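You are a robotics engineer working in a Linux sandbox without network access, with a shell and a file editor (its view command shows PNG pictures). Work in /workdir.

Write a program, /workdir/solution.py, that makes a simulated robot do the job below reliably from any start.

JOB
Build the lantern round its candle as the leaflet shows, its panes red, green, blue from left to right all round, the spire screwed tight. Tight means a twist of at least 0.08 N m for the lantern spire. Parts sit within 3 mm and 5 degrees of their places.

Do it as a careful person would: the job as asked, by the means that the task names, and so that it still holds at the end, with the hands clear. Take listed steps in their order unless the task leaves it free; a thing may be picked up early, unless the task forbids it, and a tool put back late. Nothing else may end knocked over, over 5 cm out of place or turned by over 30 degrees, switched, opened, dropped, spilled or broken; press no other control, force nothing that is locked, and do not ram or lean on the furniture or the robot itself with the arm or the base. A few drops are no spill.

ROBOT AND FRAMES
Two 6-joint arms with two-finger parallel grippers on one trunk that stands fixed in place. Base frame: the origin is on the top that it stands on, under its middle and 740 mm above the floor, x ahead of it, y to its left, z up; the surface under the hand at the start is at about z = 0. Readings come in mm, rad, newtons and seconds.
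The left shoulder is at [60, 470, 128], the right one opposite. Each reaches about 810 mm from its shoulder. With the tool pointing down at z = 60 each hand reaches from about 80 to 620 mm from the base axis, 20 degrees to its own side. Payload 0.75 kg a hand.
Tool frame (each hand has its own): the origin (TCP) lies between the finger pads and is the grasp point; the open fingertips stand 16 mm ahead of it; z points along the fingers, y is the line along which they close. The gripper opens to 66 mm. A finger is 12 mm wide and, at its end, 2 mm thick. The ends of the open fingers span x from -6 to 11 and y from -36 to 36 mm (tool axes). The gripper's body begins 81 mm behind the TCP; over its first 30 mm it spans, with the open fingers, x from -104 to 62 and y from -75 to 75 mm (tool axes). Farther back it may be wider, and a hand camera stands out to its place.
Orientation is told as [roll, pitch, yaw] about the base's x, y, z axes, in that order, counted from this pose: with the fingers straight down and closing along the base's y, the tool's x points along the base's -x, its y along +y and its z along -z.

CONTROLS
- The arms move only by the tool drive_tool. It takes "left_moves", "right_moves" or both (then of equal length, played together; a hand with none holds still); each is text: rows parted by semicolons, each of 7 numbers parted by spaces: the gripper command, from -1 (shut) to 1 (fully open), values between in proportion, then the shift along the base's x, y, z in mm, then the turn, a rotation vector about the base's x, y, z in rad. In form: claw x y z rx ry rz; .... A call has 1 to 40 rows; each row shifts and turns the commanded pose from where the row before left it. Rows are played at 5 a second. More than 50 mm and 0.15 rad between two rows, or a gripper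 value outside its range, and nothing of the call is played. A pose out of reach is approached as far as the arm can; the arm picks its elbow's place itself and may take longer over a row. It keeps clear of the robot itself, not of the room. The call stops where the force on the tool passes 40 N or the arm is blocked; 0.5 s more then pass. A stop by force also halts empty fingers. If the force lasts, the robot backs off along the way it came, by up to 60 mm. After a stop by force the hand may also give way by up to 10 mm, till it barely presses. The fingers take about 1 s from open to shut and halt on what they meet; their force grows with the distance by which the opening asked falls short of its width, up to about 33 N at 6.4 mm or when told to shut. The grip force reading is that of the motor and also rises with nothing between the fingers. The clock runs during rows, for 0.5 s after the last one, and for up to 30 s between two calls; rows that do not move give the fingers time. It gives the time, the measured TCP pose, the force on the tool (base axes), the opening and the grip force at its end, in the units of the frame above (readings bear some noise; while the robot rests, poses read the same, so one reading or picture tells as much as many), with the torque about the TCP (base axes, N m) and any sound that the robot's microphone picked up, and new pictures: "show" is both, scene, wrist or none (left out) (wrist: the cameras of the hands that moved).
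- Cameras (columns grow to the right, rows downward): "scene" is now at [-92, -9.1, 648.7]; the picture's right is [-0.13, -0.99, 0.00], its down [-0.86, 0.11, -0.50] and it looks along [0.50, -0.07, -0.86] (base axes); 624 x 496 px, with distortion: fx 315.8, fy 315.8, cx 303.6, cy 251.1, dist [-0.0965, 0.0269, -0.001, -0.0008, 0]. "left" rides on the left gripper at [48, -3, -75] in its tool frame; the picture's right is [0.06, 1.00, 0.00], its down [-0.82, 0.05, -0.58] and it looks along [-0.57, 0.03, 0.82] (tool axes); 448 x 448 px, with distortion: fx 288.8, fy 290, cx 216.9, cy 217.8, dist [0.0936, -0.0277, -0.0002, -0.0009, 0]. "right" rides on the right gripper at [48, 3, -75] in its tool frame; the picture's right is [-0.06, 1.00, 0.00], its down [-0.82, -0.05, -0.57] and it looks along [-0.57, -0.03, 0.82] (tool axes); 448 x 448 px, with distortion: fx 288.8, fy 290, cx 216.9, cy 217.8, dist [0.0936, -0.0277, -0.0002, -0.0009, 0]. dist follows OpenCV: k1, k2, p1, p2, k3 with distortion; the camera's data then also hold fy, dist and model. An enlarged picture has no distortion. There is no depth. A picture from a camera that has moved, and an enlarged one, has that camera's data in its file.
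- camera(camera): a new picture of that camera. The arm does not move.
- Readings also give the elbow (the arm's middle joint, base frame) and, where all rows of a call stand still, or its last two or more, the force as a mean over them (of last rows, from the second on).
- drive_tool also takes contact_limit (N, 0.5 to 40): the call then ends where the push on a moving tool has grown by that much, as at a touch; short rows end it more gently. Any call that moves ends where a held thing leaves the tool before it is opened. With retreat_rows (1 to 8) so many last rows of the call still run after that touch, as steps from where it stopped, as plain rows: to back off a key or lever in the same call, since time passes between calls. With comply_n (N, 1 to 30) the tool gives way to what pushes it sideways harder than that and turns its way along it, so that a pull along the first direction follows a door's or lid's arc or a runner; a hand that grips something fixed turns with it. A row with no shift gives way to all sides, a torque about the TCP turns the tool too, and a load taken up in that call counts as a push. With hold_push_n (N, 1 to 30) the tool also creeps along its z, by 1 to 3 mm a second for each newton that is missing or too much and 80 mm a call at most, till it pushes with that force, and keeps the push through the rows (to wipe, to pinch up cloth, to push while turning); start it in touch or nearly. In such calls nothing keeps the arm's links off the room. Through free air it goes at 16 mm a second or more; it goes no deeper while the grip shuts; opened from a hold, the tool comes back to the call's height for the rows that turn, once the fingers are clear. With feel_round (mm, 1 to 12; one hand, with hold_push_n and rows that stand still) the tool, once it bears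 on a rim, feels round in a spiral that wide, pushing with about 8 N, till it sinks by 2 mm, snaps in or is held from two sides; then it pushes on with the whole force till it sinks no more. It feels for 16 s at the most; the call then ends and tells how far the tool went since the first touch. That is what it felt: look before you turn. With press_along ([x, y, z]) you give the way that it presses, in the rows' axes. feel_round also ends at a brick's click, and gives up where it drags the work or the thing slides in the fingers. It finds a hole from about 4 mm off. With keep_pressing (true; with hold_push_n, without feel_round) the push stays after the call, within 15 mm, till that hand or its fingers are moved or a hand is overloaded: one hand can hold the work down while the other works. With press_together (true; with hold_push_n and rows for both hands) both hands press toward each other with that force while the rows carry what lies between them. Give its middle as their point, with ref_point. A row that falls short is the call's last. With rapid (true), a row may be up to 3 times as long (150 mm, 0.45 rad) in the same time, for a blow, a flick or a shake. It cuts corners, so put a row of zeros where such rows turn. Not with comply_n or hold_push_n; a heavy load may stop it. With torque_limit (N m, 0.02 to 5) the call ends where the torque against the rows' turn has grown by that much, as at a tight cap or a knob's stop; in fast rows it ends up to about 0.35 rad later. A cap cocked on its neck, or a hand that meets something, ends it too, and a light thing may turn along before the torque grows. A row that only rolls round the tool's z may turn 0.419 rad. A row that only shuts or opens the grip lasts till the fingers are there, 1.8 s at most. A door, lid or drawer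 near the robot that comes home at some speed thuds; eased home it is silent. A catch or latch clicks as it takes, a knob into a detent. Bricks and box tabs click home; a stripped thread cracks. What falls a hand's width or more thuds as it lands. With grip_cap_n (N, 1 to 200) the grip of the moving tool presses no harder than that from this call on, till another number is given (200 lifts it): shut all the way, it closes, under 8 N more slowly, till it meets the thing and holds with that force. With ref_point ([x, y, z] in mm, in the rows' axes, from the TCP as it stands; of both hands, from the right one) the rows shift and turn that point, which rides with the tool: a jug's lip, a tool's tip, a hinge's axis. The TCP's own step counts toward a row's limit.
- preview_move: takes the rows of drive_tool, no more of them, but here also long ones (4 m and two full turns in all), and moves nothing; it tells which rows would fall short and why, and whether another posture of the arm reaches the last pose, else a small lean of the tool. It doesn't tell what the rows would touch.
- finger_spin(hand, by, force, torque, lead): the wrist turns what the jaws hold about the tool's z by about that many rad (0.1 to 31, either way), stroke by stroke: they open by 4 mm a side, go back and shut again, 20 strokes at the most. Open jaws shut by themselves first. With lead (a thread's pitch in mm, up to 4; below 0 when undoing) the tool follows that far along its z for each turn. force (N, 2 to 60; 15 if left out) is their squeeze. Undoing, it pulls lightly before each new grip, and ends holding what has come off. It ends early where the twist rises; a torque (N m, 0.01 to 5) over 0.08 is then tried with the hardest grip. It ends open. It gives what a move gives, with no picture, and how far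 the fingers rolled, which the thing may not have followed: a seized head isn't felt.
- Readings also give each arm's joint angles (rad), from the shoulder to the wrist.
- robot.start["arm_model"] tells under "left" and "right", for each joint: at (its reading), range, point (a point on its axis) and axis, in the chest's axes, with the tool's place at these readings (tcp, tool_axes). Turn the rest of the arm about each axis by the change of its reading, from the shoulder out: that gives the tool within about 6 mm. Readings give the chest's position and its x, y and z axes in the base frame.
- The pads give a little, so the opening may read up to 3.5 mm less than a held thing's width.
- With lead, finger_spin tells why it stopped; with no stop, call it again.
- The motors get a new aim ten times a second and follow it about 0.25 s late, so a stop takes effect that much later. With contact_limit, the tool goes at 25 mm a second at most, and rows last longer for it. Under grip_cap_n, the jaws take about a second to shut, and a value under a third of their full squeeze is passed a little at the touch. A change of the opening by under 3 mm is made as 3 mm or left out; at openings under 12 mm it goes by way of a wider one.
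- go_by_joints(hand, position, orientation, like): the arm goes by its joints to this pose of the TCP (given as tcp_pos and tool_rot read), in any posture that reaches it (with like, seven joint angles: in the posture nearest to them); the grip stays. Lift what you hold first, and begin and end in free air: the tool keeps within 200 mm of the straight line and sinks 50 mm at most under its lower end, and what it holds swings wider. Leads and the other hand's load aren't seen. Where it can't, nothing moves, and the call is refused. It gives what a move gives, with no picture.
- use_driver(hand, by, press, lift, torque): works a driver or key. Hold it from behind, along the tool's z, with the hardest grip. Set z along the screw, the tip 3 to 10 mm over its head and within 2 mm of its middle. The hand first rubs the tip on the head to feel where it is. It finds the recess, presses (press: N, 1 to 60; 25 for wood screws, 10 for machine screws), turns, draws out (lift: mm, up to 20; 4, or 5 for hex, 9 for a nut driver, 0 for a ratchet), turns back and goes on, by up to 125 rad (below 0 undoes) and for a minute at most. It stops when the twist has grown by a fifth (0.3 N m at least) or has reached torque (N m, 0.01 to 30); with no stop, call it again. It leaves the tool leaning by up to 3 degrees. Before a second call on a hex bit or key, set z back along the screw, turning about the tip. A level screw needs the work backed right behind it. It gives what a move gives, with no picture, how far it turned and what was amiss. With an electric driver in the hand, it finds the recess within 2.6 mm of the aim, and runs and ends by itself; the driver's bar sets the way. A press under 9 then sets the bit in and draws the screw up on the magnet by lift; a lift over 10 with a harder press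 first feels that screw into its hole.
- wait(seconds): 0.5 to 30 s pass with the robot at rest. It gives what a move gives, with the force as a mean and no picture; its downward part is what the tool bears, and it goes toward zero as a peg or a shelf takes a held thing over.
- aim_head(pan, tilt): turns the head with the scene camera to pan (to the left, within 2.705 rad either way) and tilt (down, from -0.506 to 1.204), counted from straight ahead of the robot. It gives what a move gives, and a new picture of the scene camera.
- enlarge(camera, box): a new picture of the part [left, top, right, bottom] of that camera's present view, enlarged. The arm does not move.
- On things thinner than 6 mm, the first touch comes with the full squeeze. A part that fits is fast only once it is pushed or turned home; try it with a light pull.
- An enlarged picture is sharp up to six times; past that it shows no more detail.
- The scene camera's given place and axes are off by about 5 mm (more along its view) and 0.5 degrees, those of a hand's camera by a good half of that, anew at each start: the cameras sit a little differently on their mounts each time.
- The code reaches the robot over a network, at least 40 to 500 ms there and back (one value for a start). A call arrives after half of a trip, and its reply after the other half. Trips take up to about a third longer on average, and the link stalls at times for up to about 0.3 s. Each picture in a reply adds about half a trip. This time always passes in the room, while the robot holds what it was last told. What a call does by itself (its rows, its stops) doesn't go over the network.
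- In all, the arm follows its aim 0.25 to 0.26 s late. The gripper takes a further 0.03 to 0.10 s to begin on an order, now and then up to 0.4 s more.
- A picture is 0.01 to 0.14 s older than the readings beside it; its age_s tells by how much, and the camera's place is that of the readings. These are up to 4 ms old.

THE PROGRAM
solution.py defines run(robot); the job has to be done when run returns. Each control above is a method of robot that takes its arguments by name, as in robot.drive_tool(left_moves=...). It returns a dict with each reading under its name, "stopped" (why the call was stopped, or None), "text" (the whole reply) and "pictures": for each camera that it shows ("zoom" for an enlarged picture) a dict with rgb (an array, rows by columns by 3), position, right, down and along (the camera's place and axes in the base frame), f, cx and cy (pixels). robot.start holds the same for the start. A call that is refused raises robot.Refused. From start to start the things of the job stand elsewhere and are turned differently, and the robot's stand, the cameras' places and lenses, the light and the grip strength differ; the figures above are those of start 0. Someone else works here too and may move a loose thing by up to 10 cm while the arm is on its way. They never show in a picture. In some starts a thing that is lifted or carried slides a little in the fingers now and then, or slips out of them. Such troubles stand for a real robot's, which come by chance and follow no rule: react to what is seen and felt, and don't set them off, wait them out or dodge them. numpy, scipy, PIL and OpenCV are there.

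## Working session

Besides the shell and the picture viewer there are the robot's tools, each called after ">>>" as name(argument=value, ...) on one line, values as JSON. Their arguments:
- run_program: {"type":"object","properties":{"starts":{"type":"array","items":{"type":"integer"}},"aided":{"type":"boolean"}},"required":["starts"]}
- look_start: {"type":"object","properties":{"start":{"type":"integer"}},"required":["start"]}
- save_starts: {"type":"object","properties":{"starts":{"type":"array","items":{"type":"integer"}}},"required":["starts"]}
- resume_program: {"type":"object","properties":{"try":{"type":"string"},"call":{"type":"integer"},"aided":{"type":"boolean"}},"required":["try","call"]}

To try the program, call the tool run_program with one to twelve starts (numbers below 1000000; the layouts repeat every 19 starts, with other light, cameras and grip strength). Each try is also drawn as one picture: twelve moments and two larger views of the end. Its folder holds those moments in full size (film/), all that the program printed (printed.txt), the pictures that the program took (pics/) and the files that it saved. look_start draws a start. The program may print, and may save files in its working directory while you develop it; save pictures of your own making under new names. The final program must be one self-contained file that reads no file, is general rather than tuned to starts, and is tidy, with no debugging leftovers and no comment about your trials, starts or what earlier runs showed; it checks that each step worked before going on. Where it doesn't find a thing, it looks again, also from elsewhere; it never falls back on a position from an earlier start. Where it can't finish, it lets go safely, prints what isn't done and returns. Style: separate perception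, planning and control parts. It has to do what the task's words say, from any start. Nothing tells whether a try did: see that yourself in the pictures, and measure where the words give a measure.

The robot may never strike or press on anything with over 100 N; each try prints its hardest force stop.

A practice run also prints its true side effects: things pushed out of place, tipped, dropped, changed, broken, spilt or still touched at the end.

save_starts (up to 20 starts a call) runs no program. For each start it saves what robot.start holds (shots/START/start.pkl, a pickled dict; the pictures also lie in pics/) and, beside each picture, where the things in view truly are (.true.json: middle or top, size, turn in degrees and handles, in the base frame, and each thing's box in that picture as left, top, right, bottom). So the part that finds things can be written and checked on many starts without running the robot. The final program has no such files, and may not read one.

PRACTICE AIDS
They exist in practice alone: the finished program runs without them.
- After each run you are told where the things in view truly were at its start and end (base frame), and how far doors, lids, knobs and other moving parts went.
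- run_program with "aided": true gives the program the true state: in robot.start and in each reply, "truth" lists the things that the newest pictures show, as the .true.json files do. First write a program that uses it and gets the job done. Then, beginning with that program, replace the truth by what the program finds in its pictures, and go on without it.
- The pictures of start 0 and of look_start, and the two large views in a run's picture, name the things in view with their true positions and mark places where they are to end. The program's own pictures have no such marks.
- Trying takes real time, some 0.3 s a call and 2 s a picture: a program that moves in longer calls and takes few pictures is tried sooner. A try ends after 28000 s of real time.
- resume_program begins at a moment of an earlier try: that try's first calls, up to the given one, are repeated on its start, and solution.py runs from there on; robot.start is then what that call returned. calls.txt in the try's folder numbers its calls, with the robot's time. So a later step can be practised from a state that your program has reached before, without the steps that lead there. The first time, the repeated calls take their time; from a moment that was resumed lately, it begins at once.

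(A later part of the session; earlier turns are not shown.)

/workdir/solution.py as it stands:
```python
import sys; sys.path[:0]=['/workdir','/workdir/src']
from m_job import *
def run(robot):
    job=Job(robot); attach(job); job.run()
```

```bash
cd /workdir
cat src/header.txt src/m_job.py
```

```text
"""Builds the six-sided lantern round its candle.

Perception fits edge models of the parts to pictures, planning chooses grasps and ways that keep clear of all
known things, and control moves the soft arms. The job at the end of the file checks each step before the next.
Lengths are in mm and angles in rad; a pose is a 4 x 4 matrix in the base frame.
"""
from l_skills import *
# =============================================================================
# The job
# =============================================================================

HEAD_VIEWS = [(0.0, 1.0), (0.5, 1.1), (-0.5, 1.1)]
HAND_VIEWS = np.array([(330, -60, 0), (330, 60, 0), (400, 280, 0), (400, -300, 0), (100, 160, 0), (100, -160, 0)])
SNUG, TIGHT = 0.1, 0.18
STROKE_START, STROKE, STROKE_OPENING = -1.5, 3.0, 40.0
TRIES = 10


class Job(Skills):
    def __init__(self, robot):
        super().__init__(robot)
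        self.site = self.fetched = None
        self.tight = False

    def steps(self):
        """The leaflet's steps in their order. A step that is done already does nothing."""
        yield "find the parts", self.survey
        yield "bring the foot within reach of both hands", self.prepare_site
        yield "set the candle in its cup", self.fit_candle
        for k in range(6):
            yield f"set post {k + 1} in its socket", lambda count=k + 1: self.fit_post(count)
        for k in range(6):
            yield f"slide in pane {k + 1} ({PANE_COLOURS[k % 3]})", lambda index=k: self.fit_pane(index)
        yield "put the roof on", self.fit_roof
        yield "screw the spire tight", self.fit_spire
        yield "centre the roof", self.centre_roof

    def run(self):
        """Works through the steps; after a trouble it clears up and goes through them again."""
        steps = list(self.steps())
        troubles, trouble, reached = np.zeros(len(steps), int), None, 0
        while reached < len(steps) and troubles[reached] < TRIES:
            try:
                if trouble:
                    self.recover(trouble, troubles[reached])
                for k, (name, step) in enumerate(steps):
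                    if k >= reached: log("==", name)  # dev
                    step()
                    if k >= reached: checkpoint(self, str(k))  # dev
                    reached = max(reached, k + 1)
            except Exception as error:
                print(f"Trouble: {error}.")
                log("TROUBLE", error); log_error(error)  # dev
                trouble = error
                troubles[reached] += 1
        self.finish()
        left = [name for name, _ in steps[reached:]]
        print("Not done: " + "; ".join(left) if left else "The lantern is built.")

    def finish(self):
        """Sets down what is still held and takes the hands away."""
        for arm in self.arms:
            for action in (self.empty, self.withdraw, self.release, self.park):
                try:
                    action(arm)
                except Exception as error:
                    print(f"Trouble: {error}.")

    def recover(self, trouble, count):
        """Frees the hands from among the things. A hold that has failed several times is given up."""
        if isinstance(trouble, Lost):
            trouble.thing.forget()
        for arm in self.arms:
            for part in self.world.load_of(arm):
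                if not self.holds(arm, part):
                    part.forget()
            if not self.world.load_of(arm):
                arm.open_to(max(arm.width + 8, 20), grip_cap_n=200)
            self.withdraw(arm)
        if count in (2, 5, 6, 8):
            self.survey()
            for arm in self.arms:
                (self.release if count == 6 else self.empty)(arm)

    def empty(self, arm):
        """Stands what the hand holds where it can be taken again."""
        for part in self.world.load_of(arm):
            self.stand(part, arm)

    def release(self, arm):
        """Lowers what the hand holds onto a free spot, however it lies in the fingers, and lets it go."""
        for part in self.world.load_of(arm):
            self.put_down(arm, part, resting_places(part, plan_spots(self.world, part, [(arm, 480)])), unseen=True)

    # ---- finding things

    def survey(self):
        """Finds each thing whose place is not known."""
        for thing in self.world.things:
            if not thing.known:
                if not (self.find_at_home(thing) or self.find_on_table(thing)):
                    raise Lost(thing)
                log("found", thing.name, thing.middle, lean(thing.pose) / DEG, getattr(thing.holder, "name", ""))  # dev
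                if thing is self.world.pane_rack and not thing.misses:
                    sort_panes(self.head.look(apply(thing.pose, self.world.assembly(thing).corners), 10), self.world)

    def find_at_home(self, part):
        """Looks with a hand into the rack and the foot, if the part was lost near them."""
        for base, places in self.world.homes(part):
            if part.misses and np.linalg.norm((part.misses[-1] - base.middle)[:2]) < 160:
                arm = self.nearest(base.middle)
                self.ready(arm)
                for tilt, roll in ((35, 0), (10, 90)):
                    self.look_from(arm, base.middle + 40 * EZ, tilt, roll)
                    self.observe(arm, base, 20, 10)
                    view = arm.look(np.vstack([apply(base.pose @ place, part.shape.corners) for place in places]), 25)
                    where = search_places(view, self.world, part, base, places, [arm.fingers()])
                    if where is not None:
                        part.put(where, base)
                        return True
        return False

    def find_on_table(self, thing):
        """Searches from one view after the other till one leaves no doubt; else the best of them counts."""
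        enough = SURE if thing is self.world.pane_rack else CERTAIN
        best = SURE, None
        for look, fingers in self.views(thing):
            view = look()
            with as_seen(view, self.world, fingers):
                best = max(best, search(view, look, self.world, thing, fingers), key=itemgetter(0))
            if best[0] > enough:
                break
        if best[1] is not None:
            thing.put(best[1])
        return thing.known

    def views(self, thing):
        """Turns the head this way and that; then takes the hands' cameras to where they see behind things."""
        for arm in self.arms:
            self.park(arm)
        for angles in HEAD_VIEWS:
            self.head.aim(*angles)
            yield self.head.look, []
        if self.world.leaflet.known and self.world.foot.known:
            for target in [*(miss * (1, 1, 0) for miss in thing.misses[-1:]), *HAND_VIEWS]:
                arm = self.nearest(target)
                self.ready(arm)
                arm.open_to(FULL_OPENING)
                tool = plan_view(self.planner(arm), target, 330, least_gap=45)
                if tool is not None:
                    self.go(arm, tool)
                    yield arm.look, [arm.fingers()]

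    # ---- moving loose parts

    def lay_out(self, part, receiver, seats, depth, keep_out):
        """Puts a loose part so that the receiving arm can take it, or at least brings it into the open."""
        near = self.nearest(part.middle)
        self.ready(near)
        self.look_from(near, part.middle, 0)
        self.spot(near, part)
        for arm in (near, self.other(near)):
            self.ready(arm)
            spots = plan_spots(self.world, part, [(arm, 520), (receiver, 520)], keep_out)
            choices = [resting_places(part, spots)]
            if part.lying:
                suitable = plan_lying_places(self.planner(receiver, [part]), part, spots, seats, depth)
                choices = [suitable, lying_places(part, spots), *choices]
            for places in choices:
                if plan_grasp(self.planner(arm, [part]), part, places, 0.0, carrying_grips) is not None:
                    log("lay out", arm.side, len(places), spots)  # dev
                    self.take(arm, part, places, grips=carrying_grips)
                    self.lift(arm, part)
                    return self.put_down(arm, part, places)
        for arm in (near, self.other(near)):
            self.ready(arm)
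            tools = plan_push(self.world, self.planner(arm, [part]), part)
            if tools is not None:
                self.push(arm, part, tools)
                return self.survey()
        raise Trouble(f"neither hand can get at the {part.name}")

    def stand(self, part, receiver, keep_out=()):
        """Stands a part where the receiving arm can take it: in its rack, or else on a free spot."""
        world, rack = self.world, self.world.rack_of(part)
        arm = part.holder if part.holder in self.arms else self.nearest((rack or part).middle)
        depth = depth_in(part, rack) if rack else 0.0
        for last_round in (False, False, False, True):
            self.ready(arm)
            if rack:
                free = world.free(rack, RACK_PLACES[part.name])
                free.sort(key=lambda place: receiver.distance(rack.pose @ place))
                turns = np.arange(0, 360, 180 if part.name == "pane" else 30) * DEG
                seats = [place @ turn(EZ, angle) for place in free[:3 if arm is receiver else 1] for angle in turns]
                places = [rack.pose @ seat for seat in seats]
            else:
                reaches = [(arm, 590 if part.lying else 500), (receiver, 490)]
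                places = standing_places(part, plan_spots(world, part, reaches, keep_out))
            if part.holder is not None or last_round:
                break
            if plan_grasp(self.planner(arm, [part]), part, places, depth) is not None:
                break
            self.lay_out(part, arm, places, depth, keep_out)
        if part.holder is not arm:
            self.take(arm, part, places, depth)
            self.lift(arm, part)
        if rack:
            self.insert(arm, part, rack, seats)
        else:
            self.put_down(arm, part, places)

    def fetch(self, arm, part, base, seats):
        """Gets the part into this hand, held so as to suit one of the seats."""
        places, depth = [base.pose @ seat for seat in seats], depth_in(part, base)
        if part is self.fetched and part.holder is arm:
            if plan_seat(self.planner(arm), part, places, depth) is not None:
                return
        self.fetched = None
        self.empty(arm)
        self.ready(arm)
        if part.holder in self.arms or part.lying or plan_grasp(self.planner(arm, [part]), part, places, depth) is None:
            self.stand(part, arm)
            self.ready(arm)
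        self.take(arm, part, places, depth)
        self.fetched = part
        self.lift(arm, part)

    def fit(self, arm, part, base, seat):
        self.fetch(arm, part, base, part.likes(seat))
        self.insert(arm, part, base, part.likes(seat))

    # ---- the steps

    def prepare_site(self):
        world, foot = self.world, self.world.foot
        if self.site is not None and np.linalg.norm((foot.middle - self.site)[:2]) < 30:
            return
        if any(post.holder is foot for post in world.posts):
            return
        for _ in range(5):
            way, angle = plan_slide(world, *self.arms, [world.candle, world.spire])
            log("site", way.ravel(), angle / DEG)  # dev
            self.clear_way(way)
            if np.linalg.norm(way[-1] - way[0]) < 15 and abs(angle) < 14 * DEG:
                break
            arm = self.nearest(*np.c_[way[:2], (0, 0)])
            self.ready(arm)
            self.slide_foot(arm, upright((*way[1], 0), heading(foot.pose[:3, 0]) + angle))
        self.site = foot.middle

    def clear_way(self, way):
        """Sets aside the loose parts that lie in the foot's way or would lie too near the lantern."""
        world, site = self.world, np.r_[way[-1], 0]
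        for part in (world.candle, world.spire):
            in_way = any(way_gap(part.middle[None], start, end) < 115 for start, end in zip(way, way[1:]))
            too_near = part is world.spire and np.linalg.norm((part.middle - site)[:2]) < 135
            if part.holder is not world.foot and (part.holder or in_way or too_near):
                self.stand(part, self.nearest(site if part is world.spire else part.middle), [building_room(way)])

    def fit_candle(self):
        candle, foot = self.world.candle, self.world.foot
        if candle.holder is not foot:
            self.fit(candle.holder or self.nearest(candle.middle), candle, foot, CUP)

    def fit_post(self, count):
        """Fills the farthest free socket, first with a post that has strayed from the rack."""
        world, foot, arm = self.world, self.world.foot, self.arms[0]
        loose = [post for post in world.posts if post.holder is not foot]
        if len(loose) > 6 - count:
            seat = max(world.free(foot, SOCKETS), key=lambda seat: arm.distance(foot.pose @ seat))
            loose.sort(key=lambda post: (post.holder is world.post_rack, np.linalg.norm(post.middle - foot.middle)))
            self.fit(arm, loose[0], foot, seat)

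    def fit_pane(self, index):
        world, foot, colour = self.world, self.world.foot, PANE_COLOURS[index % 3]
        if world.free(foot, [SLOTS[index]]):
            loose = [pane for pane in world.panes if pane.holder is not foot and pane.colour == colour]
            loose.sort(key=lambda pane: (pane.holder is world.pane_rack, pane.middle[1]))
            self.fit(self.arms[1], loose[0], foot, SLOTS[index])

    def fit_roof(self):
        roof, foot = self.world.roof, self.world.foot
        if roof.holder is not foot:
            self.fit(self.arms[1], roof, foot, ROOF_SEAT)

    def fit_spire(self):
        spire, roof = self.world.spire, self.world.roof
        arm = self.nearest(roof.middle)
        if self.tight:
            return
        if spire.holder is not roof:
            self.fetch(arm, spire, roof, spire.likes(SPIRE_SEAT))
            seats = sorted(spire.likes(SPIRE_SEAT), key=lambda seat: abs(
                arm.joints_for(self.tool_for(spire, roof, seat, 0.0))[5] * arm.chain.roll_sense - STROKE_START))
            self.enter(arm, spire, roof, seats[:2], self.caught)
            arm.roll(STROKE, torque_limit=SNUG)
            spire.put(spire.pose, roof)
        self.screw_down(arm)
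        self.tighten(arm)
        self.tight = True
        arm.move(shift(z=45) @ arm.pose)

    def screw_down(self, arm):
        """Runs the spire down its thread in a light grip, which does not drag the roof about."""
        stopped = False
        for _ in range(16):
            gap = self.regrip_spire(arm)
            if gap < (2.0 if stopped else 0.6):
                return
            stopped = arm.twist(8, STROKE, SNUG)
            log("  stroke", gap, stopped, arm.width, arm.reading("wrist_torque"))  # dev
        raise Trouble("the spire does not go down")

    def tighten(self, arm):
        """Turns the spire slowly in the full grip, till it is seen down and has stopped the hand twice running."""
        stops = 0
        for _ in range(10):
            stopped = arm.twist(200, STROKE / 2, TIGHT, step=0.08)
            log("  tighten", stopped, arm.q[5] * arm.chain.roll_sense - STROKE_START, arm.width)  # dev
            stops = stops + 1 if self.regrip_spire(arm) < 1.2 and stopped else 0
            if stops == 2:
                return
        raise Trouble("the spire does not get tight")

    def regrip_spire(self, arm):
        """Opens the fingers and sets them round the spire for the next stroke. Gives the gap under it."""
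        spire, roof = self.world.spire, self.world.roof
        arm.open_to(STROKE_OPENING, grip_cap_n=200)
        arm.roll(STROKE_START - arm.q[5] * arm.chain.roll_sense)
        self.observe(arm, roof, 5, 5)
        spire.put(self.sight(arm, spire, 5, 0), roof)
        place = apply(spire.pose, (0, 0, 20.5))
        goal = pose(place, turn_between(arm.pose[:3, 2], -EZ) @ arm.pose[:3, :3])
        log("  regrip", difference(arm.pose, goal) * DD, "spire", self.offset(spire, roof, SPIRE_SEAT))  # dev
        if np.abs(difference(goal, arm.pose) * SWAY).max() > 1.8:
            arm.move(goal, fastest=6, slowest=2)
        return self.offset(spire, roof, SPIRE_SEAT)[2]

    def centre_roof(self):
        """Screwing turns and shifts the roof within its play; it is lifted by the spire and set straight."""
        world, roof, spire = self.world, self.world.roof, self.world.spire
        arm = self.nearest(roof.middle)
        for _ in range(5):
            self.ready(arm)
            self.look_from(arm, world.foot.middle + 90 * EZ, 50, 0)
            self.observe(arm, world.foot)
            roof.put(self.sight(arm, roof, 6, 5), world.foot)
            seat = min(roof.likes(ROOF_SEAT), key=lambda seat: np.linalg.norm(difference(seat, roof.local)[3:]))
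            error = difference(roof.local, seat)
            log("roof error", error * DD)  # dev
            if np.linalg.norm(error[:2]) < 2.1 and abs(error[2]) < 3 and np.linalg.norm(error[3:]) < 3.6 * DEG:
                return
            grasp = plan_hold(self.planner(arm, [spire]), spire, 12)
            if grasp is None:
                arm = self.other(arm)
                continue
            arm.claw = claw_for(opening_for(spire, grasp))
            self.go(arm, spire.pose @ backed_off(spire, grasp, 12))
            world.foot.put(self.sight(arm, roof, 6, 0) @ inverse(roof.local))
            self.close_on(arm, spire, grasp)
            roof.put(self.sight(arm, roof, 5, 0), arm)
            for height in (max(error[2], 0.0) + 3.0, -0.5):
                self.lower(arm, roof, world.foot, seat, height, 2)
            arm.open_to(STROKE_OPENING)
            roof.put(roof.pose, world.foot)
            arm.move(shift(z=45) @ arm.pose)
        raise Trouble("the roof does not sit straight")
```

```bash
cd /workdir && cat src/l_skills.py
```

```text
from k_grasps import *
from i_calibration import *
from devhooks import *  # dev
# =============================================================================
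# Control: looking, taking and setting down
# =============================================================================

CALIBRATION_VIEWS = [(0, 0), (25, 90), (25, -90), (20, 155)]
PECK = 7.0
SHOULDER_LIFTS = {"post": 0.08, "spire": 0.07}


class Lost(Trouble):
    """A thing is not where it was thought to be."""

    def __init__(self, thing):
        super().__init__(f"the {thing.name} is not where it was")
        self.thing = thing


class Skills:
    def __init__(self, robot):
        self.link = Link(robot)
        self.world = World()
        self.head = Head(self.link)
        self.arms = [Arm(self.link, side) for side in ("left", "right")]
        self.calibrated = []

    def other(self, arm):
        return self.arms[arm is self.arms[0]]

    def nearest(self, *points):
        return min(self.arms, key=lambda arm: np.linalg.norm(np.array(points) - arm.chain.shoulder, axis=1).max())

    def planner(self, arm, ignore=(), slack=0.0):
        return Planner(self.world, arm, self.other(arm), ignore, slack)

    def go(self, arm, tool):
        if tool is None:
            raise Trouble(f"the {arm.side} arm has no posture for this")
        arm.swing(self.planner(arm).route(arm.joints_for(tool)))

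    def park(self, arm):
        """Draws the arm in and turns it out of the way."""
        tool = pose(arm.chain.shoulder + (200, 0, 170), FINGERS_DOWN)
        if np.linalg.norm(arm.pose[:3, 3] - tool[:3, 3]) < 40:
            return
        if self.world.leaflet.known:
            self.go(arm, tool)
        else:
            parked = arm.joints_for(tool)
            arm.swing([np.r_[arm.q[0], parked[1:]], parked])

    def withdraw(self, arm):
        """Draws the hand and its load straight up, out from among the things."""
        planner, rise = self.planner(arm), 0.0
        for height in np.arange(0.0, 160.0, 15.0):
            strain, q = planner.posture(shift(z=height) @ arm.pose)
            if strain < np.inf:
                rise = height
                if planner.gap(q, hand_boxes(arm.width), planner.load) > 5:
                    break
        if rise:
            self.hoist(arm, rise)

    def ready(self, arm):
        """Clears the other arm away and makes sure that this one is calibrated."""
        self.park(self.other(arm))
        if arm not in self.calibrated:
            self.calibrate(arm)
            self.calibrated.append(arm)

    def calibrate(self, arm):
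        """Finds the errors of the joint readings and of the camera's place from several views of the foot."""
        foot, shots, certainty = self.world.foot, [], SURE
        surveyed = foot.pose
        arm.open_to(FULL_OPENING)
        for tilt, roll in CALIBRATION_VIEWS:
            self.go(arm, plan_view(self.planner(arm), foot.middle, 260, tilt, roll, least_gap=45))
            if not shots:
                arm.grey = table_colour(arm.look())
                log("  grey", arm.grey)  # dev
            if certainty < 0.9:
                close = arm.look(apply(arm.pose, gripper_shape(arm.width).points), 10)
                close.place(CAMERA_MOUNTS[arm.side])
                mount, support = camera_mount(close, arm.width)
                if support > certainty:
                    arm.mount, certainty = mount, support
            shots.append((arm.q, arm.look()))
            sightings = sight_foot(arm, self.world, shots, 45 / len(shots) ** 0.7)
            supports = [support for _, _, support in sightings]
            log("  calibration", np.array(supports))  # dev
            if max(supports) < 0.4:
                break
            arm.offsets, where, misfit = joint_offsets(arm, sightings, surveyed)
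            foot.put(where)
        if min(supports) < SURE or misfit > 2.5:
            arm.offsets = np.zeros(6)
            raise Lost(foot)
        log("calibrated", arm.side, arm.offsets * 1000, "misfit", misfit)  # dev

    def sight(self, arm, thing, reach, turned):
        """Looks at a thing from where the hand is and gives its pose. A large thing gets a second, wider look."""
        shape = self.world.assembly(thing)
        for within in (reach, 30) if thing.large else (reach,):
            view = arm.look(apply(thing.pose, shape.corners), within)
            found = find_near(view, self.world, thing, [arm.fingers()], within, turned)
            show(view, shape, found, thing.name, thing.pose)  # dev
            if found.support >= SURE:
                return found.pose
        raise Lost(thing)

    def observe(self, arm, thing, reach=12.0, turned=0):
        """Notes where a thing is seen; what it stands in has shifted with it."""
        where, base = self.sight(arm, thing, reach, turned), thing.holder
        if base is not None:
            base.put(pose((where - thing.pose)[:3, 3] * (1, 1, 0)) @ base.pose, base.holder)
        thing.put(where, base)

    def spot(self, arm, part):
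        """Looks at a part that is to be taken. A standing pane is edge-on to the hand, so its rack is looked at."""
        if part.holder is self.world.pane_rack:
            self.observe(arm, part.holder, 20, 5)
        elif part.lying or part.name != "pane":
            self.observe(arm, part, 20, 10)

    def look_from(self, arm, target, tilt, roll=None, distance=270):
        self.go(arm, plan_view(self.planner(arm), target, distance, tilt, roll))

    def take(self, arm, part, seats, depth=0.0, grips=usual_grips):
        """Grips the part in a way that suits one of the seats. Once it is seen from close by, less room will do."""
        for looks in range(5):
            plans = (plan_grasp(self.planner(arm, [part], slack), part, seats, depth, grips)
                     for slack in ((0.0, 2.5) if looks else (0.0,)))
            grasp = next((plan for plan in plans if plan is not None), None)
            if grasp is None:
                if not looks:
                    self.look_from(arm, part.middle, 0)
                    self.spot(arm, part)
                raise Trouble(f"the {arm.side} arm has no grasp for the {part.name}")
            hover = part.pose @ backed_off(part, grasp, STANDOFF)
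            if looks and np.abs(difference(hover, arm.pose) * (1, 1, 1, 30, 30, 30)).max() < 14:
                break
            arm.claw = claw_for(opening_for(part, grasp))
            self.go(arm, hover)
            self.spot(arm, part)
        self.close_on(arm, part, grasp)
        part.put(arm.pose @ inverse(grasp), arm)
        self.check_hold(arm, part)

    def close_on(self, arm, part, grasp):
        near = part.pose @ backed_off(part, grasp, 10)
        arm.arrive(np.vstack([arm.line(near, slowest=6), arm.line(part.pose @ grasp, fastest=15, start=near)]))
        log("at", part.name, difference(arm.pose, part.pose @ grasp) * DD, "tilt", 180 - lean(arm.pose) / DEG)  # dev
        arm.open_to(0)
        log("width", arm.width)  # dev

    def holds(self, arm, part):
        return abs(arm.width - grip_width(part, inverse(part.local))) < 3.5 and arm.width > 0.8

    def check_hold(self, arm, part):
        if not self.holds(arm, part):
            raise Lost(part)

    def check_grip(self, arm, part):
        """Looks at the held part and notes how it lies in the fingers."""
        self.check_hold(arm, part)
        for stray in (1, 3):
            view = arm.look(apply(part.pose, part.shape.corners), 14 * stray)
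            found = find_in_hand(view, part, arm, self.world.screens(part), stray)
            show(view, part.shape, found, "held " + part.name, part.pose)  # dev
            if found.support > CERTAIN:
                break
        if found.support < SURE:
            raise Trouble(f"the {part.name} cannot be made out in the hand")
        part.put(found.pose, arm)
        if part.name == "pane":
            self.check_colour(view, part, [arm.fingers()])

    def check_colour(self, view, pane, screens):
        """A pane that shows another colour than it should was mistaken for one that is still in the rack."""
        shares = dict(zip(PANE_COLOURS, colour_shares(view, pane, pane.pose, screens, PANE_COLOURS)))
        log("  colour", pane.colour, np.array(list(shares.values())))  # dev
        for other in self.world.load_of(self.world.pane_rack):
            if shares[other.colour] > 0.5 and shares[pane.colour] < 0.1:
                pane.colour, other.colour = other.colour, pane.colour
                raise Trouble(f"the pane in the hand is {pane.colour}")

    def lift(self, arm, part):
        arm.move(shift(z=lift_for(part)) @ arm.pose, fastest=12, slowest=4)
        self.withdraw(arm)
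        self.check_hold(arm, part)

    def let_go(self, arm, part, holder=None):
        """Opens the fingers and draws them back from the part."""
        grasp = inverse(part.local)
        part.put(part.pose, holder)
        arm.open_to(opening_for(part, grasp) - 4)
        arm.move(part.pose @ backed_off(part, grasp, HOVER), fastest=20, slowest=5)

    def slide_foot(self, arm, site):
        foot = self.world.foot
        self.take(arm, foot, [site], grips=lambda part: pushing_grips(part, site))
        goal = site @ inverse(foot.local)
        start = shift(z=7) @ arm.pose
        goal[2, 3] = start[2, 3]
        arm.follow(np.vstack([arm.line(start), arm.line(goal, fastest=10, start=start)]), free=False)
        log("dragged", difference(arm.pose, goal) * DD, arm.reading("force"), arm.width)  # dev
        self.let_go(arm, foot)
        foot.put(foot.settled(foot.pose))
        self.observe(arm, foot, 15, 25)

    def push(self, arm, part, tools):
        """Pushes a part over the table with shut fingers. Where it ends is not known."""
        hover, start, end = tools
        arm.claw = claw_for(0)
        self.go(arm, hover)
        arm.follow(arm.line(start, fastest=10), free=False)
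        arm.follow(arm.line(end, fastest=5), free=False)
        log("pushed", difference(arm.pose, end) * DD, arm.reading("force"))  # dev
        part.forget()
        self.hoist(arm, 45)

    def put_down(self, arm, part, places, unseen=False):
        """Sets the held part on the table in one of these poses. If unseen, it has to be searched for afterwards."""
        k = plan_seat(self.planner(arm), part, places, 0.0)
        if k is None:
            raise Trouble(f"the {part.name} cannot be put down as it is held")
        self.go(arm, shift(z=HOVER + part.slide) @ places[k] @ inverse(part.local))
        if not unseen:
            self.check_grip(arm, part)
        sunk = apply(places[k], part.shape.corners)[:, 2].min() + 1.0
        arm.follow(arm.line(shift(z=-sunk) @ places[k] @ inverse(part.local), part.local[:3, 3], 6, 2), free=False)
        log("  down", difference(part.pose, places[k]) * DD, arm.reading("force"))  # dev
        self.let_go(arm, part)
        if unseen:
            return part.forget()
        part.put(part.settled(part.pose))
        self.observe(arm, part, 12, 10)

    def align(self, arm, part, base, seats):
        """Holds the part over the seat that suits the hold, low enough to see both, and looks. Gives that seat."""
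        depth = depth_in(part, base)
        k = plan_seat(self.planner(arm), part, [base.pose @ seat for seat in seats], depth)
        if k is None:
            raise Trouble(f"the {part.name} cannot be set in as it is held")
        over = arm.joints_for(self.tool_for(part, base, seats[k], depth + HOVER))
        arm.swing(self.planner(arm).route(over - (0, SHOULDER_LIFTS.get(part.name, 0.055), 0, 0, 0, 0)))
        self.check_grip(arm, part)
        mouth = apply(inverse(arm.pose) @ base.pose @ seats[k], depth * EZ)
        if mouth[0] > 0.9 * arm.mount[0, 3]:
            arm.move(self.tool_for(part, base, seats[k], depth + HOVER), fastest=12)
        if part.name != "roof":
            self.observe(arm, base)
        return seats[k]

    def tool_for(self, part, base, seat, height):
        return base.pose @ shift(z=height) @ seat @ inverse(part.local)

    def offset(self, part, base, seat):
        """Where the part's origin is, seen from its seat."""
        return (inverse(base.pose @ seat) @ part.pose)[:3, 3]

    def lower(self, arm, part, base, seat, height, pace):
        """Lowers the held part towards that height over its seat. Gives the height that it got to."""
        arm.follow(arm.line(self.tool_for(part, base, seat, height), part.local[:3, 3], pace, 2), free=False)
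        log("  lower", height, self.offset(part, base, seat), arm.reading("force"))  # dev
        return self.offset(part, base, seat)[2]

    def centre_over(self, arm, part, base, seat):
        """Steers the held part over the seat's mouth till the readings show it near enough to the middle."""
        lead = np.zeros(3)
        for k, height in enumerate((9, 7, 5, 7, 5, 4)):
            goal = self.tool_for(part, base, seat @ pose(lead), depth_in(part, base) + height)
            arm.move(goal, point=part.local[:3, 3], fastest=8, slowest=2)
            aside = self.offset(part, base, seat) * (1, 1, 0)
            log("  over", self.offset(part, base, seat))  # dev
            if np.linalg.norm(aside) < HANDLING[part.name].aim:
                return seat @ pose(aside / 2)
            lead = np.clip(lead - 0.5 * aside * (k > 0), -1.2, 1.2)
        return seat

    def enter(self, arm, part, base, seats, entered):
        """Brings the held part into the mouth of one of the seats, as entered() tells. Gives that seat."""
        depth = depth_in(part, base)
        for _ in range(8):
            seat = self.align(arm, part, base, seats)
            self.lower(arm, part, base, self.centre_over(arm, part, base, seat), depth - PECK, 3)
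            if entered(arm, part, base, seat):
                return seat
            self.hoist(arm, depth + HOVER - self.offset(part, base, seat)[2])
        raise Trouble(f"the {part.name} does not go in")

    def hoist(self, arm, height):
        arm.follow(arm.line(shift(z=height) @ arm.pose, fastest=8, slowest=2), free=False)

    def sunk_in(self, arm, part, base, seat):
        """Whether the hand got low enough, and the part did not merely slide in the fingers."""
        depth = depth_in(part, base)
        mouth = depth - PECK / 2
        if self.offset(part, base, seat)[2] > mouth:
            return False
        if depth > 2 * PECK:
            mouth -= 4.5
            if self.lower(arm, part, base, seat, depth - PECK - 5.5, 3) > mouth:
                return False
        self.check_grip(arm, part)
        offset = self.offset(part, base, seat)
        log("  seen", offset)  # dev
        return offset[2] < mouth + 0.5 and np.linalg.norm(offset[:2]) < 3

    def caught(self, arm, part, base, seat):
        """Whether the thread has caught: the base then follows a light lift."""
        before, start = self.sight(arm, base, 5, 0), arm.q
        lifted = arm.lift_by_shoulder(2.5)
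        followed = (self.sight(arm, base, 7, 0) - before)[2, 3] > 0.4 * lifted > 0.5
        log("  lifted", lifted, "followed", followed)  # dev
        if followed:
            arm.follow(np.linspace(arm.q, start, 4)[1:], free=False)
        return followed

    def insert(self, arm, part, base, seats):
        """Sets the held part into one of the seats; it slides the last of the way where the hand has no room."""
        seat = self.enter(arm, part, base, seats, self.sunk_in)
        planner, hand = self.planner(arm), hand_boxes(arm.width, opening_for(part, inverse(part.local)) - 4)
        for height in np.arange(-1.0, 0.35 * depth_in(part, base), 2.0):
            if planner.gap(arm.joints_for(self.tool_for(part, base, seat, height)), hand) > 2:
                break
        if all(self.lower(arm, part, base, seat, height - push, 8) > height + 4 for push in (0, 4)):
            raise Trouble(f"the {part.name} sticks")
        self.let_go(arm, part, base)
        part.local = seat
        self.check_seat(arm, part)

    def check_seat(self, arm, part):
        """Looks whether a part that was let go is in its place. If not, it counts as loose where it is seen."""
        where = self.sight_pane(arm, part) if part.name == "pane" else self.sight(arm, part, 4.0, 0)
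        log("  seated", part.name, difference(where, part.pose) * DD)  # dev
        if np.abs(difference(where, part.pose)[:3]).max() > (3.5 if part.name == "pane" else 5):
            part.put(where)
            raise Trouble(f"the {part.name} has not gone home")

    def sight_pane(self, arm, pane):
        """Looks at the face of a pane that was set in, since only that shows how high it stands. Gives its pose."""
        self.go(arm, plan_face_view(self.planner(arm), pane))
        view = arm.look(apply(pane.holder.pose, self.world.assembly(pane.holder).corners), 12)
        local = find_in_slot(view, self.world, pane, [arm.fingers()])
        if local is None:
            raise Lost(pane)
        return pane.holder.pose @ local
```

```bash
cd /workdir && ls runs | tail -12 && grep -n -E "TROUBLE|==|site|dragged|found" runs/081_start1012/log.txt | head -60; for s in runs/081_start*; do echo $s; grep -E "roof error|TROUBLE" $s/log.txt | cut -c1-150; done
```

```text
079_start1002
080_start1001
080_start1006
081_start1010
081_start1011
081_start1012
081_start1013
081_start1014
081_start1015
081_start1016
081_start1017
081_start1018
1:   0.0 c0 == find the parts
3:  13.8 c6 found leaflet [455.57 243.07 130.5 ] 0.00 
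5:  18.5 c8 found pane rack [ 174.04 -213.54   14.  ] 0.00 
9:  27.7 c11 found foot [271.4  48.   16.5] 0.00 
11:  32.9 c13 found post rack [332.51 299.95  13.  ] 0.00 
13:  41.9 c15 found roof [ 476.51 -219.28   40.  ] 0.00 
15:  47.3 c17 found spire [138.85 254.05  14.09] 89.71 
17:  60.7 c19 found candle [402.37  -6.26  30.  ] 0.00 
19:  60.7 c19 == bring the foot within reach of both hands
20:  60.7 c19 site [271.4  48.  250.  -20. ] 28.49
31: 124.6 c40 dragged [ 4.45  4.61 -7.2   1.23  0.15  0.85] [-2.2 12.4 -2.2] 30.20
33: 128.1 c43 site [252.85 -15.48 250.   -20.  ] 18.75
44: 188.2 c66 dragged [ 0.78 -0.93 -6.14 -0.58  0.02 -1.57] [ 1.9  3.1 -1. ] 29.90
46: 191.7 c69 site [252.16 -22.84 252.16 -22.84] 12.43
48: 191.7 c69 == set the candle in its cup
63: 225.4 c87 == set post 1 in its socket
80: 271.7 c110 == set post 2 in its socket
95: 311.6 c128 == set post 3 in its socket
110: 350.0 c146 == set post 4 in its socket
125: 386.6 c164 == set post 5 in its socket
140: 423.4 c182 == set post 6 in its socket
157: 463.7 c202 == slide in pane 1 (red)
175: 516.0 c225 == slide in pane 2 (green)
192: 556.6 c245 == slide in pane 3 (blue)
210: 600.3 c266 == slide in pane 4 (red)
227: 640.5 c286 == slide in pane 5 (green)
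244: 682.4 c306 == slide in pane 6 (blue)
264: 730.0 c329 == put the roof on
267: 736.1 c333 TROUBLE the roof is not where it was
270: 747.6 c339 found roof [ 538.37 -201.56   40.  ] 0.00 
271: 747.6 c339 == put the roof on
276: 765.1 c345 TROUBLE the right arm was held up (stopped in row 6 (right hand): the held thing left the tool; the commanded pose is now the measured one)
279: 776.4 c352 found roof [ 536.08 -194.49   40.  ] 0.00 
280: 776.4 c352 == put the roof on
293: 812.9 c368 == screw the spire tight
353:1015.4 c470 == centre the roof
runs/081_start1010
 953.6 c452 roof error [ 0.5  -2.    0.15  1.43  0.44 -3.17]
runs/081_start1011
 785.2 c451 roof error [ 0.18 -0.58  0.64 -0.13  0.04 -2.33]
runs/081_start1012
 736.1 c333 TROUBLE the roof is not where it was
 765.1 c345 TROUBLE the right arm was held up (stopped in row 6 (right hand): the held thing left the tool; the commanded pose is now the measured one
1021.1 c474 roof error [-0.01  0.53  0.79 -0.46  0.18 -2.49]
runs/081_start1013
 826.6 c457 roof error [ 0.64 -0.83  1.29  0.3   0.59 -3.35]
runs/081_start1014
 882.6 c459 roof error [ 0.06 -0.45  0.23  0.15  0.   -1.51]
runs/081_start1015
 870.4 c467 roof error [-1.04 -0.75  0.1   0.62 -0.48 -2.33]
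runs/081_start1016
 790.6 c479 roof error [-0.22  0.85  0.29 -0.07 -0.44 -1.25]
runs/081_start1017
 815.9 c472 roof error [-0.99 -0.23 -0.14 -0.21 -0.29 -1.32]
runs/081_start1018
 681.5 c367 TROUBLE the spire is not where it was
 828.4 c465 roof error [-0.09 -0.4   0.32  0.36 -0.23 -1.83]
```

```bash
cd /workdir && cat build.py && cat lint.py | head -40
```

```text
"""concatenates src/*.py into solution.py (build.py [out])"""
import glob,re,sys
imports,parts=set(),[]
for path in sorted(glob.glob('/workdir/src/[a-z]_*.py')):
    lines=[]
    for line in open(path).read().split('\n'):
        if line.rstrip().endswith('# dev') or re.match(r'from [a-z]_\w+ import \*',line): continue
        if re.match(r'(from [\w.]+ )?import ',line): imports.add(line); continue
        lines.append(line)
    parts.append('\n'.join(lines).strip('\n'))
std=sorted((l for l in imports if re.search(r'\b(re|contextlib|functools|itertools|math|operator)\b',l)),key=lambda l:(l[0]!='i',l))
ext=sorted(imports-set(std),key=lambda l:(l[0]!='i',l))
text=open('/workdir/src/header.txt').read()+'\n'.join(std)+'\n\n'+'\n'.join(ext)+'\n\n'+'\n\n\n'.join(parts)+'\n\n\ndef run(robot):\n    Job(robot).run()\n'
compile(text,'solution.py','exec'); open(sys.argv[1] if len(sys.argv)>1 else '/workdir/solution.py','w').write(text); print(text.count('\n'),'lines')
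"""static check of the built file: undefined / unused names, call arity, long lines"""
import ast,builtins,subprocess,sys,inspect,symtable,re
subprocess.run([sys.executable,'build.py','/tmp/built.py']); src=open('/tmp/built.py').read(); tree=ast.parse(src)
G={}; exec(compile(src,'built','exec'),G)
def walk(t):
    for s in t.get_symbols():
        if t.get_name()!='top' and s.is_global() and s.is_referenced() and s.get_name() not in G and not hasattr(builtins,s.get_name()): print('undefined',s.get_name(),'in',t.get_name())
    for c in t.get_children(): walk(c)
walk(symtable.symtable(src,'built','exec'))
methods={}
for c in G.values():
    if inspect.isclass(c) and c.__module__=='builtins':
        for k,m in vars(c).items():
            if inspect.isfunction(m): methods.setdefault(k,[]).append(m)
def ok(f,n,call):
    try: inspect.signature(f).bind(*[0]*n,**{k.arg:0 for k in call.keywords}); return True
    except TypeError: return False
for call in ast.walk(tree):
    if isinstance(call,ast.Call) and not any(isinstance(a,ast.Starred) for a in call.args) and all(k.arg for k in call.keywords):
        n=len(call.args)
        if isinstance(call.func,ast.Name) and (inspect.isfunction(G.get(call.func.id)) or inspect.isclass(G.get(call.func.id))) and getattr(G[call.func.id],'__module__',None) in(None,'builtins'):
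            try:
                if not ok(G[call.func.id],n,call): print('arity',call.func.id,call.lineno)
            except ValueError: pass
        if isinstance(call.func,ast.Attribute) and call.func.attr in methods and not ast.unparse(call.func).startswith(('np.','cv2.','re.')):
            if not any(ok(m,n+1,call) for m in methods[call.func.attr]): print('arity',ast.unparse(call.func),call.lineno)
words=re.findall(r'\w+',src)
import collections; N=collections.Counter(words)
print('unused:',[k for k in [*G,*methods] if N[k]==1 and k!='run' and not k.startswith('__')])
attrs={n.attr for n in ast.walk(tree) if isinstance(n,ast.Attribute) and isinstance(n.value,ast.Name) and n.value.id in('self','arm','world','part','thing','view','planner') and isinstance(n.ctx,ast.Load)}
have={n.attr for n in ast.walk(tree) if isinstance(n,ast.Attribute) and isinstance(n.ctx,ast.Store)}|{k for c in G.values() if inspect.isclass(c) for k in vars(c)}
print('unknown attributes:',attrs-have)
print('long lines:',[i+1 for i,l in enumerate(src.split('\n')) if len(l)>120])
```

```bash
cd /workdir && python lint.py && python build.py && cp solution.py sol_082.py && grep -n "# " solution.py | grep -v "# ===" | head -40; grep -n -E "log\(|show\(|checkpoint|open\(|pickle|truth" solution.py | head
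```

```text
2598 lines
unused: []
unknown attributes: set()
long lines: []
2598 lines
21:# Geometry: poses are 4 x 4 matrices, lengths are mm, angles are rad
106:# Perception: models of the things, as edges to look for and solids that hide them
244:# Perception: the parts of the lantern
419:# Perception: fitting a model to the edges in pictures
657:# Perception: what is known about the things on the table
878:# Perception: searching the table
1095:# Control: the arms' kinematics
1172:# Control: moving one arm
1431:# Perception: where the hand and its camera truly are
1475:# Planning: postures, clearance and routes
1619:# Planning: grasps, viewpoints and the building site
1651:# Held by its edges, a pane can be set in with the hand leaning across it, which reaches the far slots.
1652:# It leans so that the camera faces the pane.
1655:# Held by its top, a pane can be drawn out from between the posts.
1913:# Control: looking, taking and setting down
2246:# The job
2329:    # ---- finding things
2387:    # ---- moving loose parts
2464:    # ---- the steps
```

>>> run_program(starts=[1019])

```text
start 1019: the program ran to its end; ended at 967 s after 484 calls; force stops 0; side effects: none; picture: runs/082_start1019/film.png
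truly, at the start (base frame, mm): lantern foot middle [165.0, 101.0, 17.0], turned -20.0 degrees; candle stub middle [334.0, 156.0, 30.0], turned -86.0 degrees; lantern post middle [388.0, 477.0, 66.0], turned -31.0 degrees; lantern post middle [357.0, 425.0, 66.0], turned -31.0 degrees; lantern post middle [327.0, 373.0, 66.0], turned -31.0 degrees; lantern post middle [439.0, 446.0, 66.0], turned -31.0 degrees; lantern post middle [409.0, 394.0, 66.0], turned -31.0 degrees; lantern post middle [378.0, 343.0, 66.0], turned -31.0 degrees; red pane middle [234.0, -148.0, 57.0], turned -103.0 degrees; green pane middle [284.0, -243.0, 57.0], turned -103.0 degrees; blue pane middle [252.0, -68.0, 57.0], turned -103.0 degrees; red pane middle [320.0, -83.0, 57.0], turned -103.0 degrees; green pane middle [216.0, -228.0, 57.0], turned -103.0 degrees; blue pane middle [302.0, -163.0, 57.0], turned -103.0 degrees; lantern roof middle [489.0, -120.0, 40.0], turned -96.0 degrees; lantern spire middle [23.0, 184.0, 14.0], turned 90.0 degrees
truly, at the end (base frame, mm): lantern foot middle [167.0, 61.0, 17.0], turned -22.0 degrees; lantern post middle [189.0, 116.0, 73.0], turned -51.0 degrees; lantern post middle [226.0, 69.0, 73.0], turned -112.0 degrees; lantern post middle [204.0, 13.0, 73.0], turned -52.0 degrees; lantern post middle [130.0, 108.0, 73.0], turned -112.0 degrees; lantern post middle [108.0, 52.0, 73.0], turned -172.0 degrees; lantern post middle [145.0, 5.0, 73.0], turned -112.0 degrees; red pane middle [208.0, 92.0, 80.0], turned 129.0 degrees; green pane middle [160.0, 112.0, 80.0], turned 8.0 degrees; red pane middle [127.0, 28.0, 80.0], turned -52.0 degrees; blue pane middle [119.0, 80.0, 80.0], turned -112.0 degrees; lantern roof middle [167.0,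 59.0, 160.0], turned -82.0 degrees; lantern spire middle [167.0, 59.0, 212.0], turned 155.0 degrees; post block middle [383.0, 411.0, 13.0], turned -120.0 degrees; leaflet middle [612.0, 324.0, 133.0], turned -90.0 degrees; pane block middle [267.0, -156.0, 14.0], turned -103.0 degrees
The lantern is built.
```

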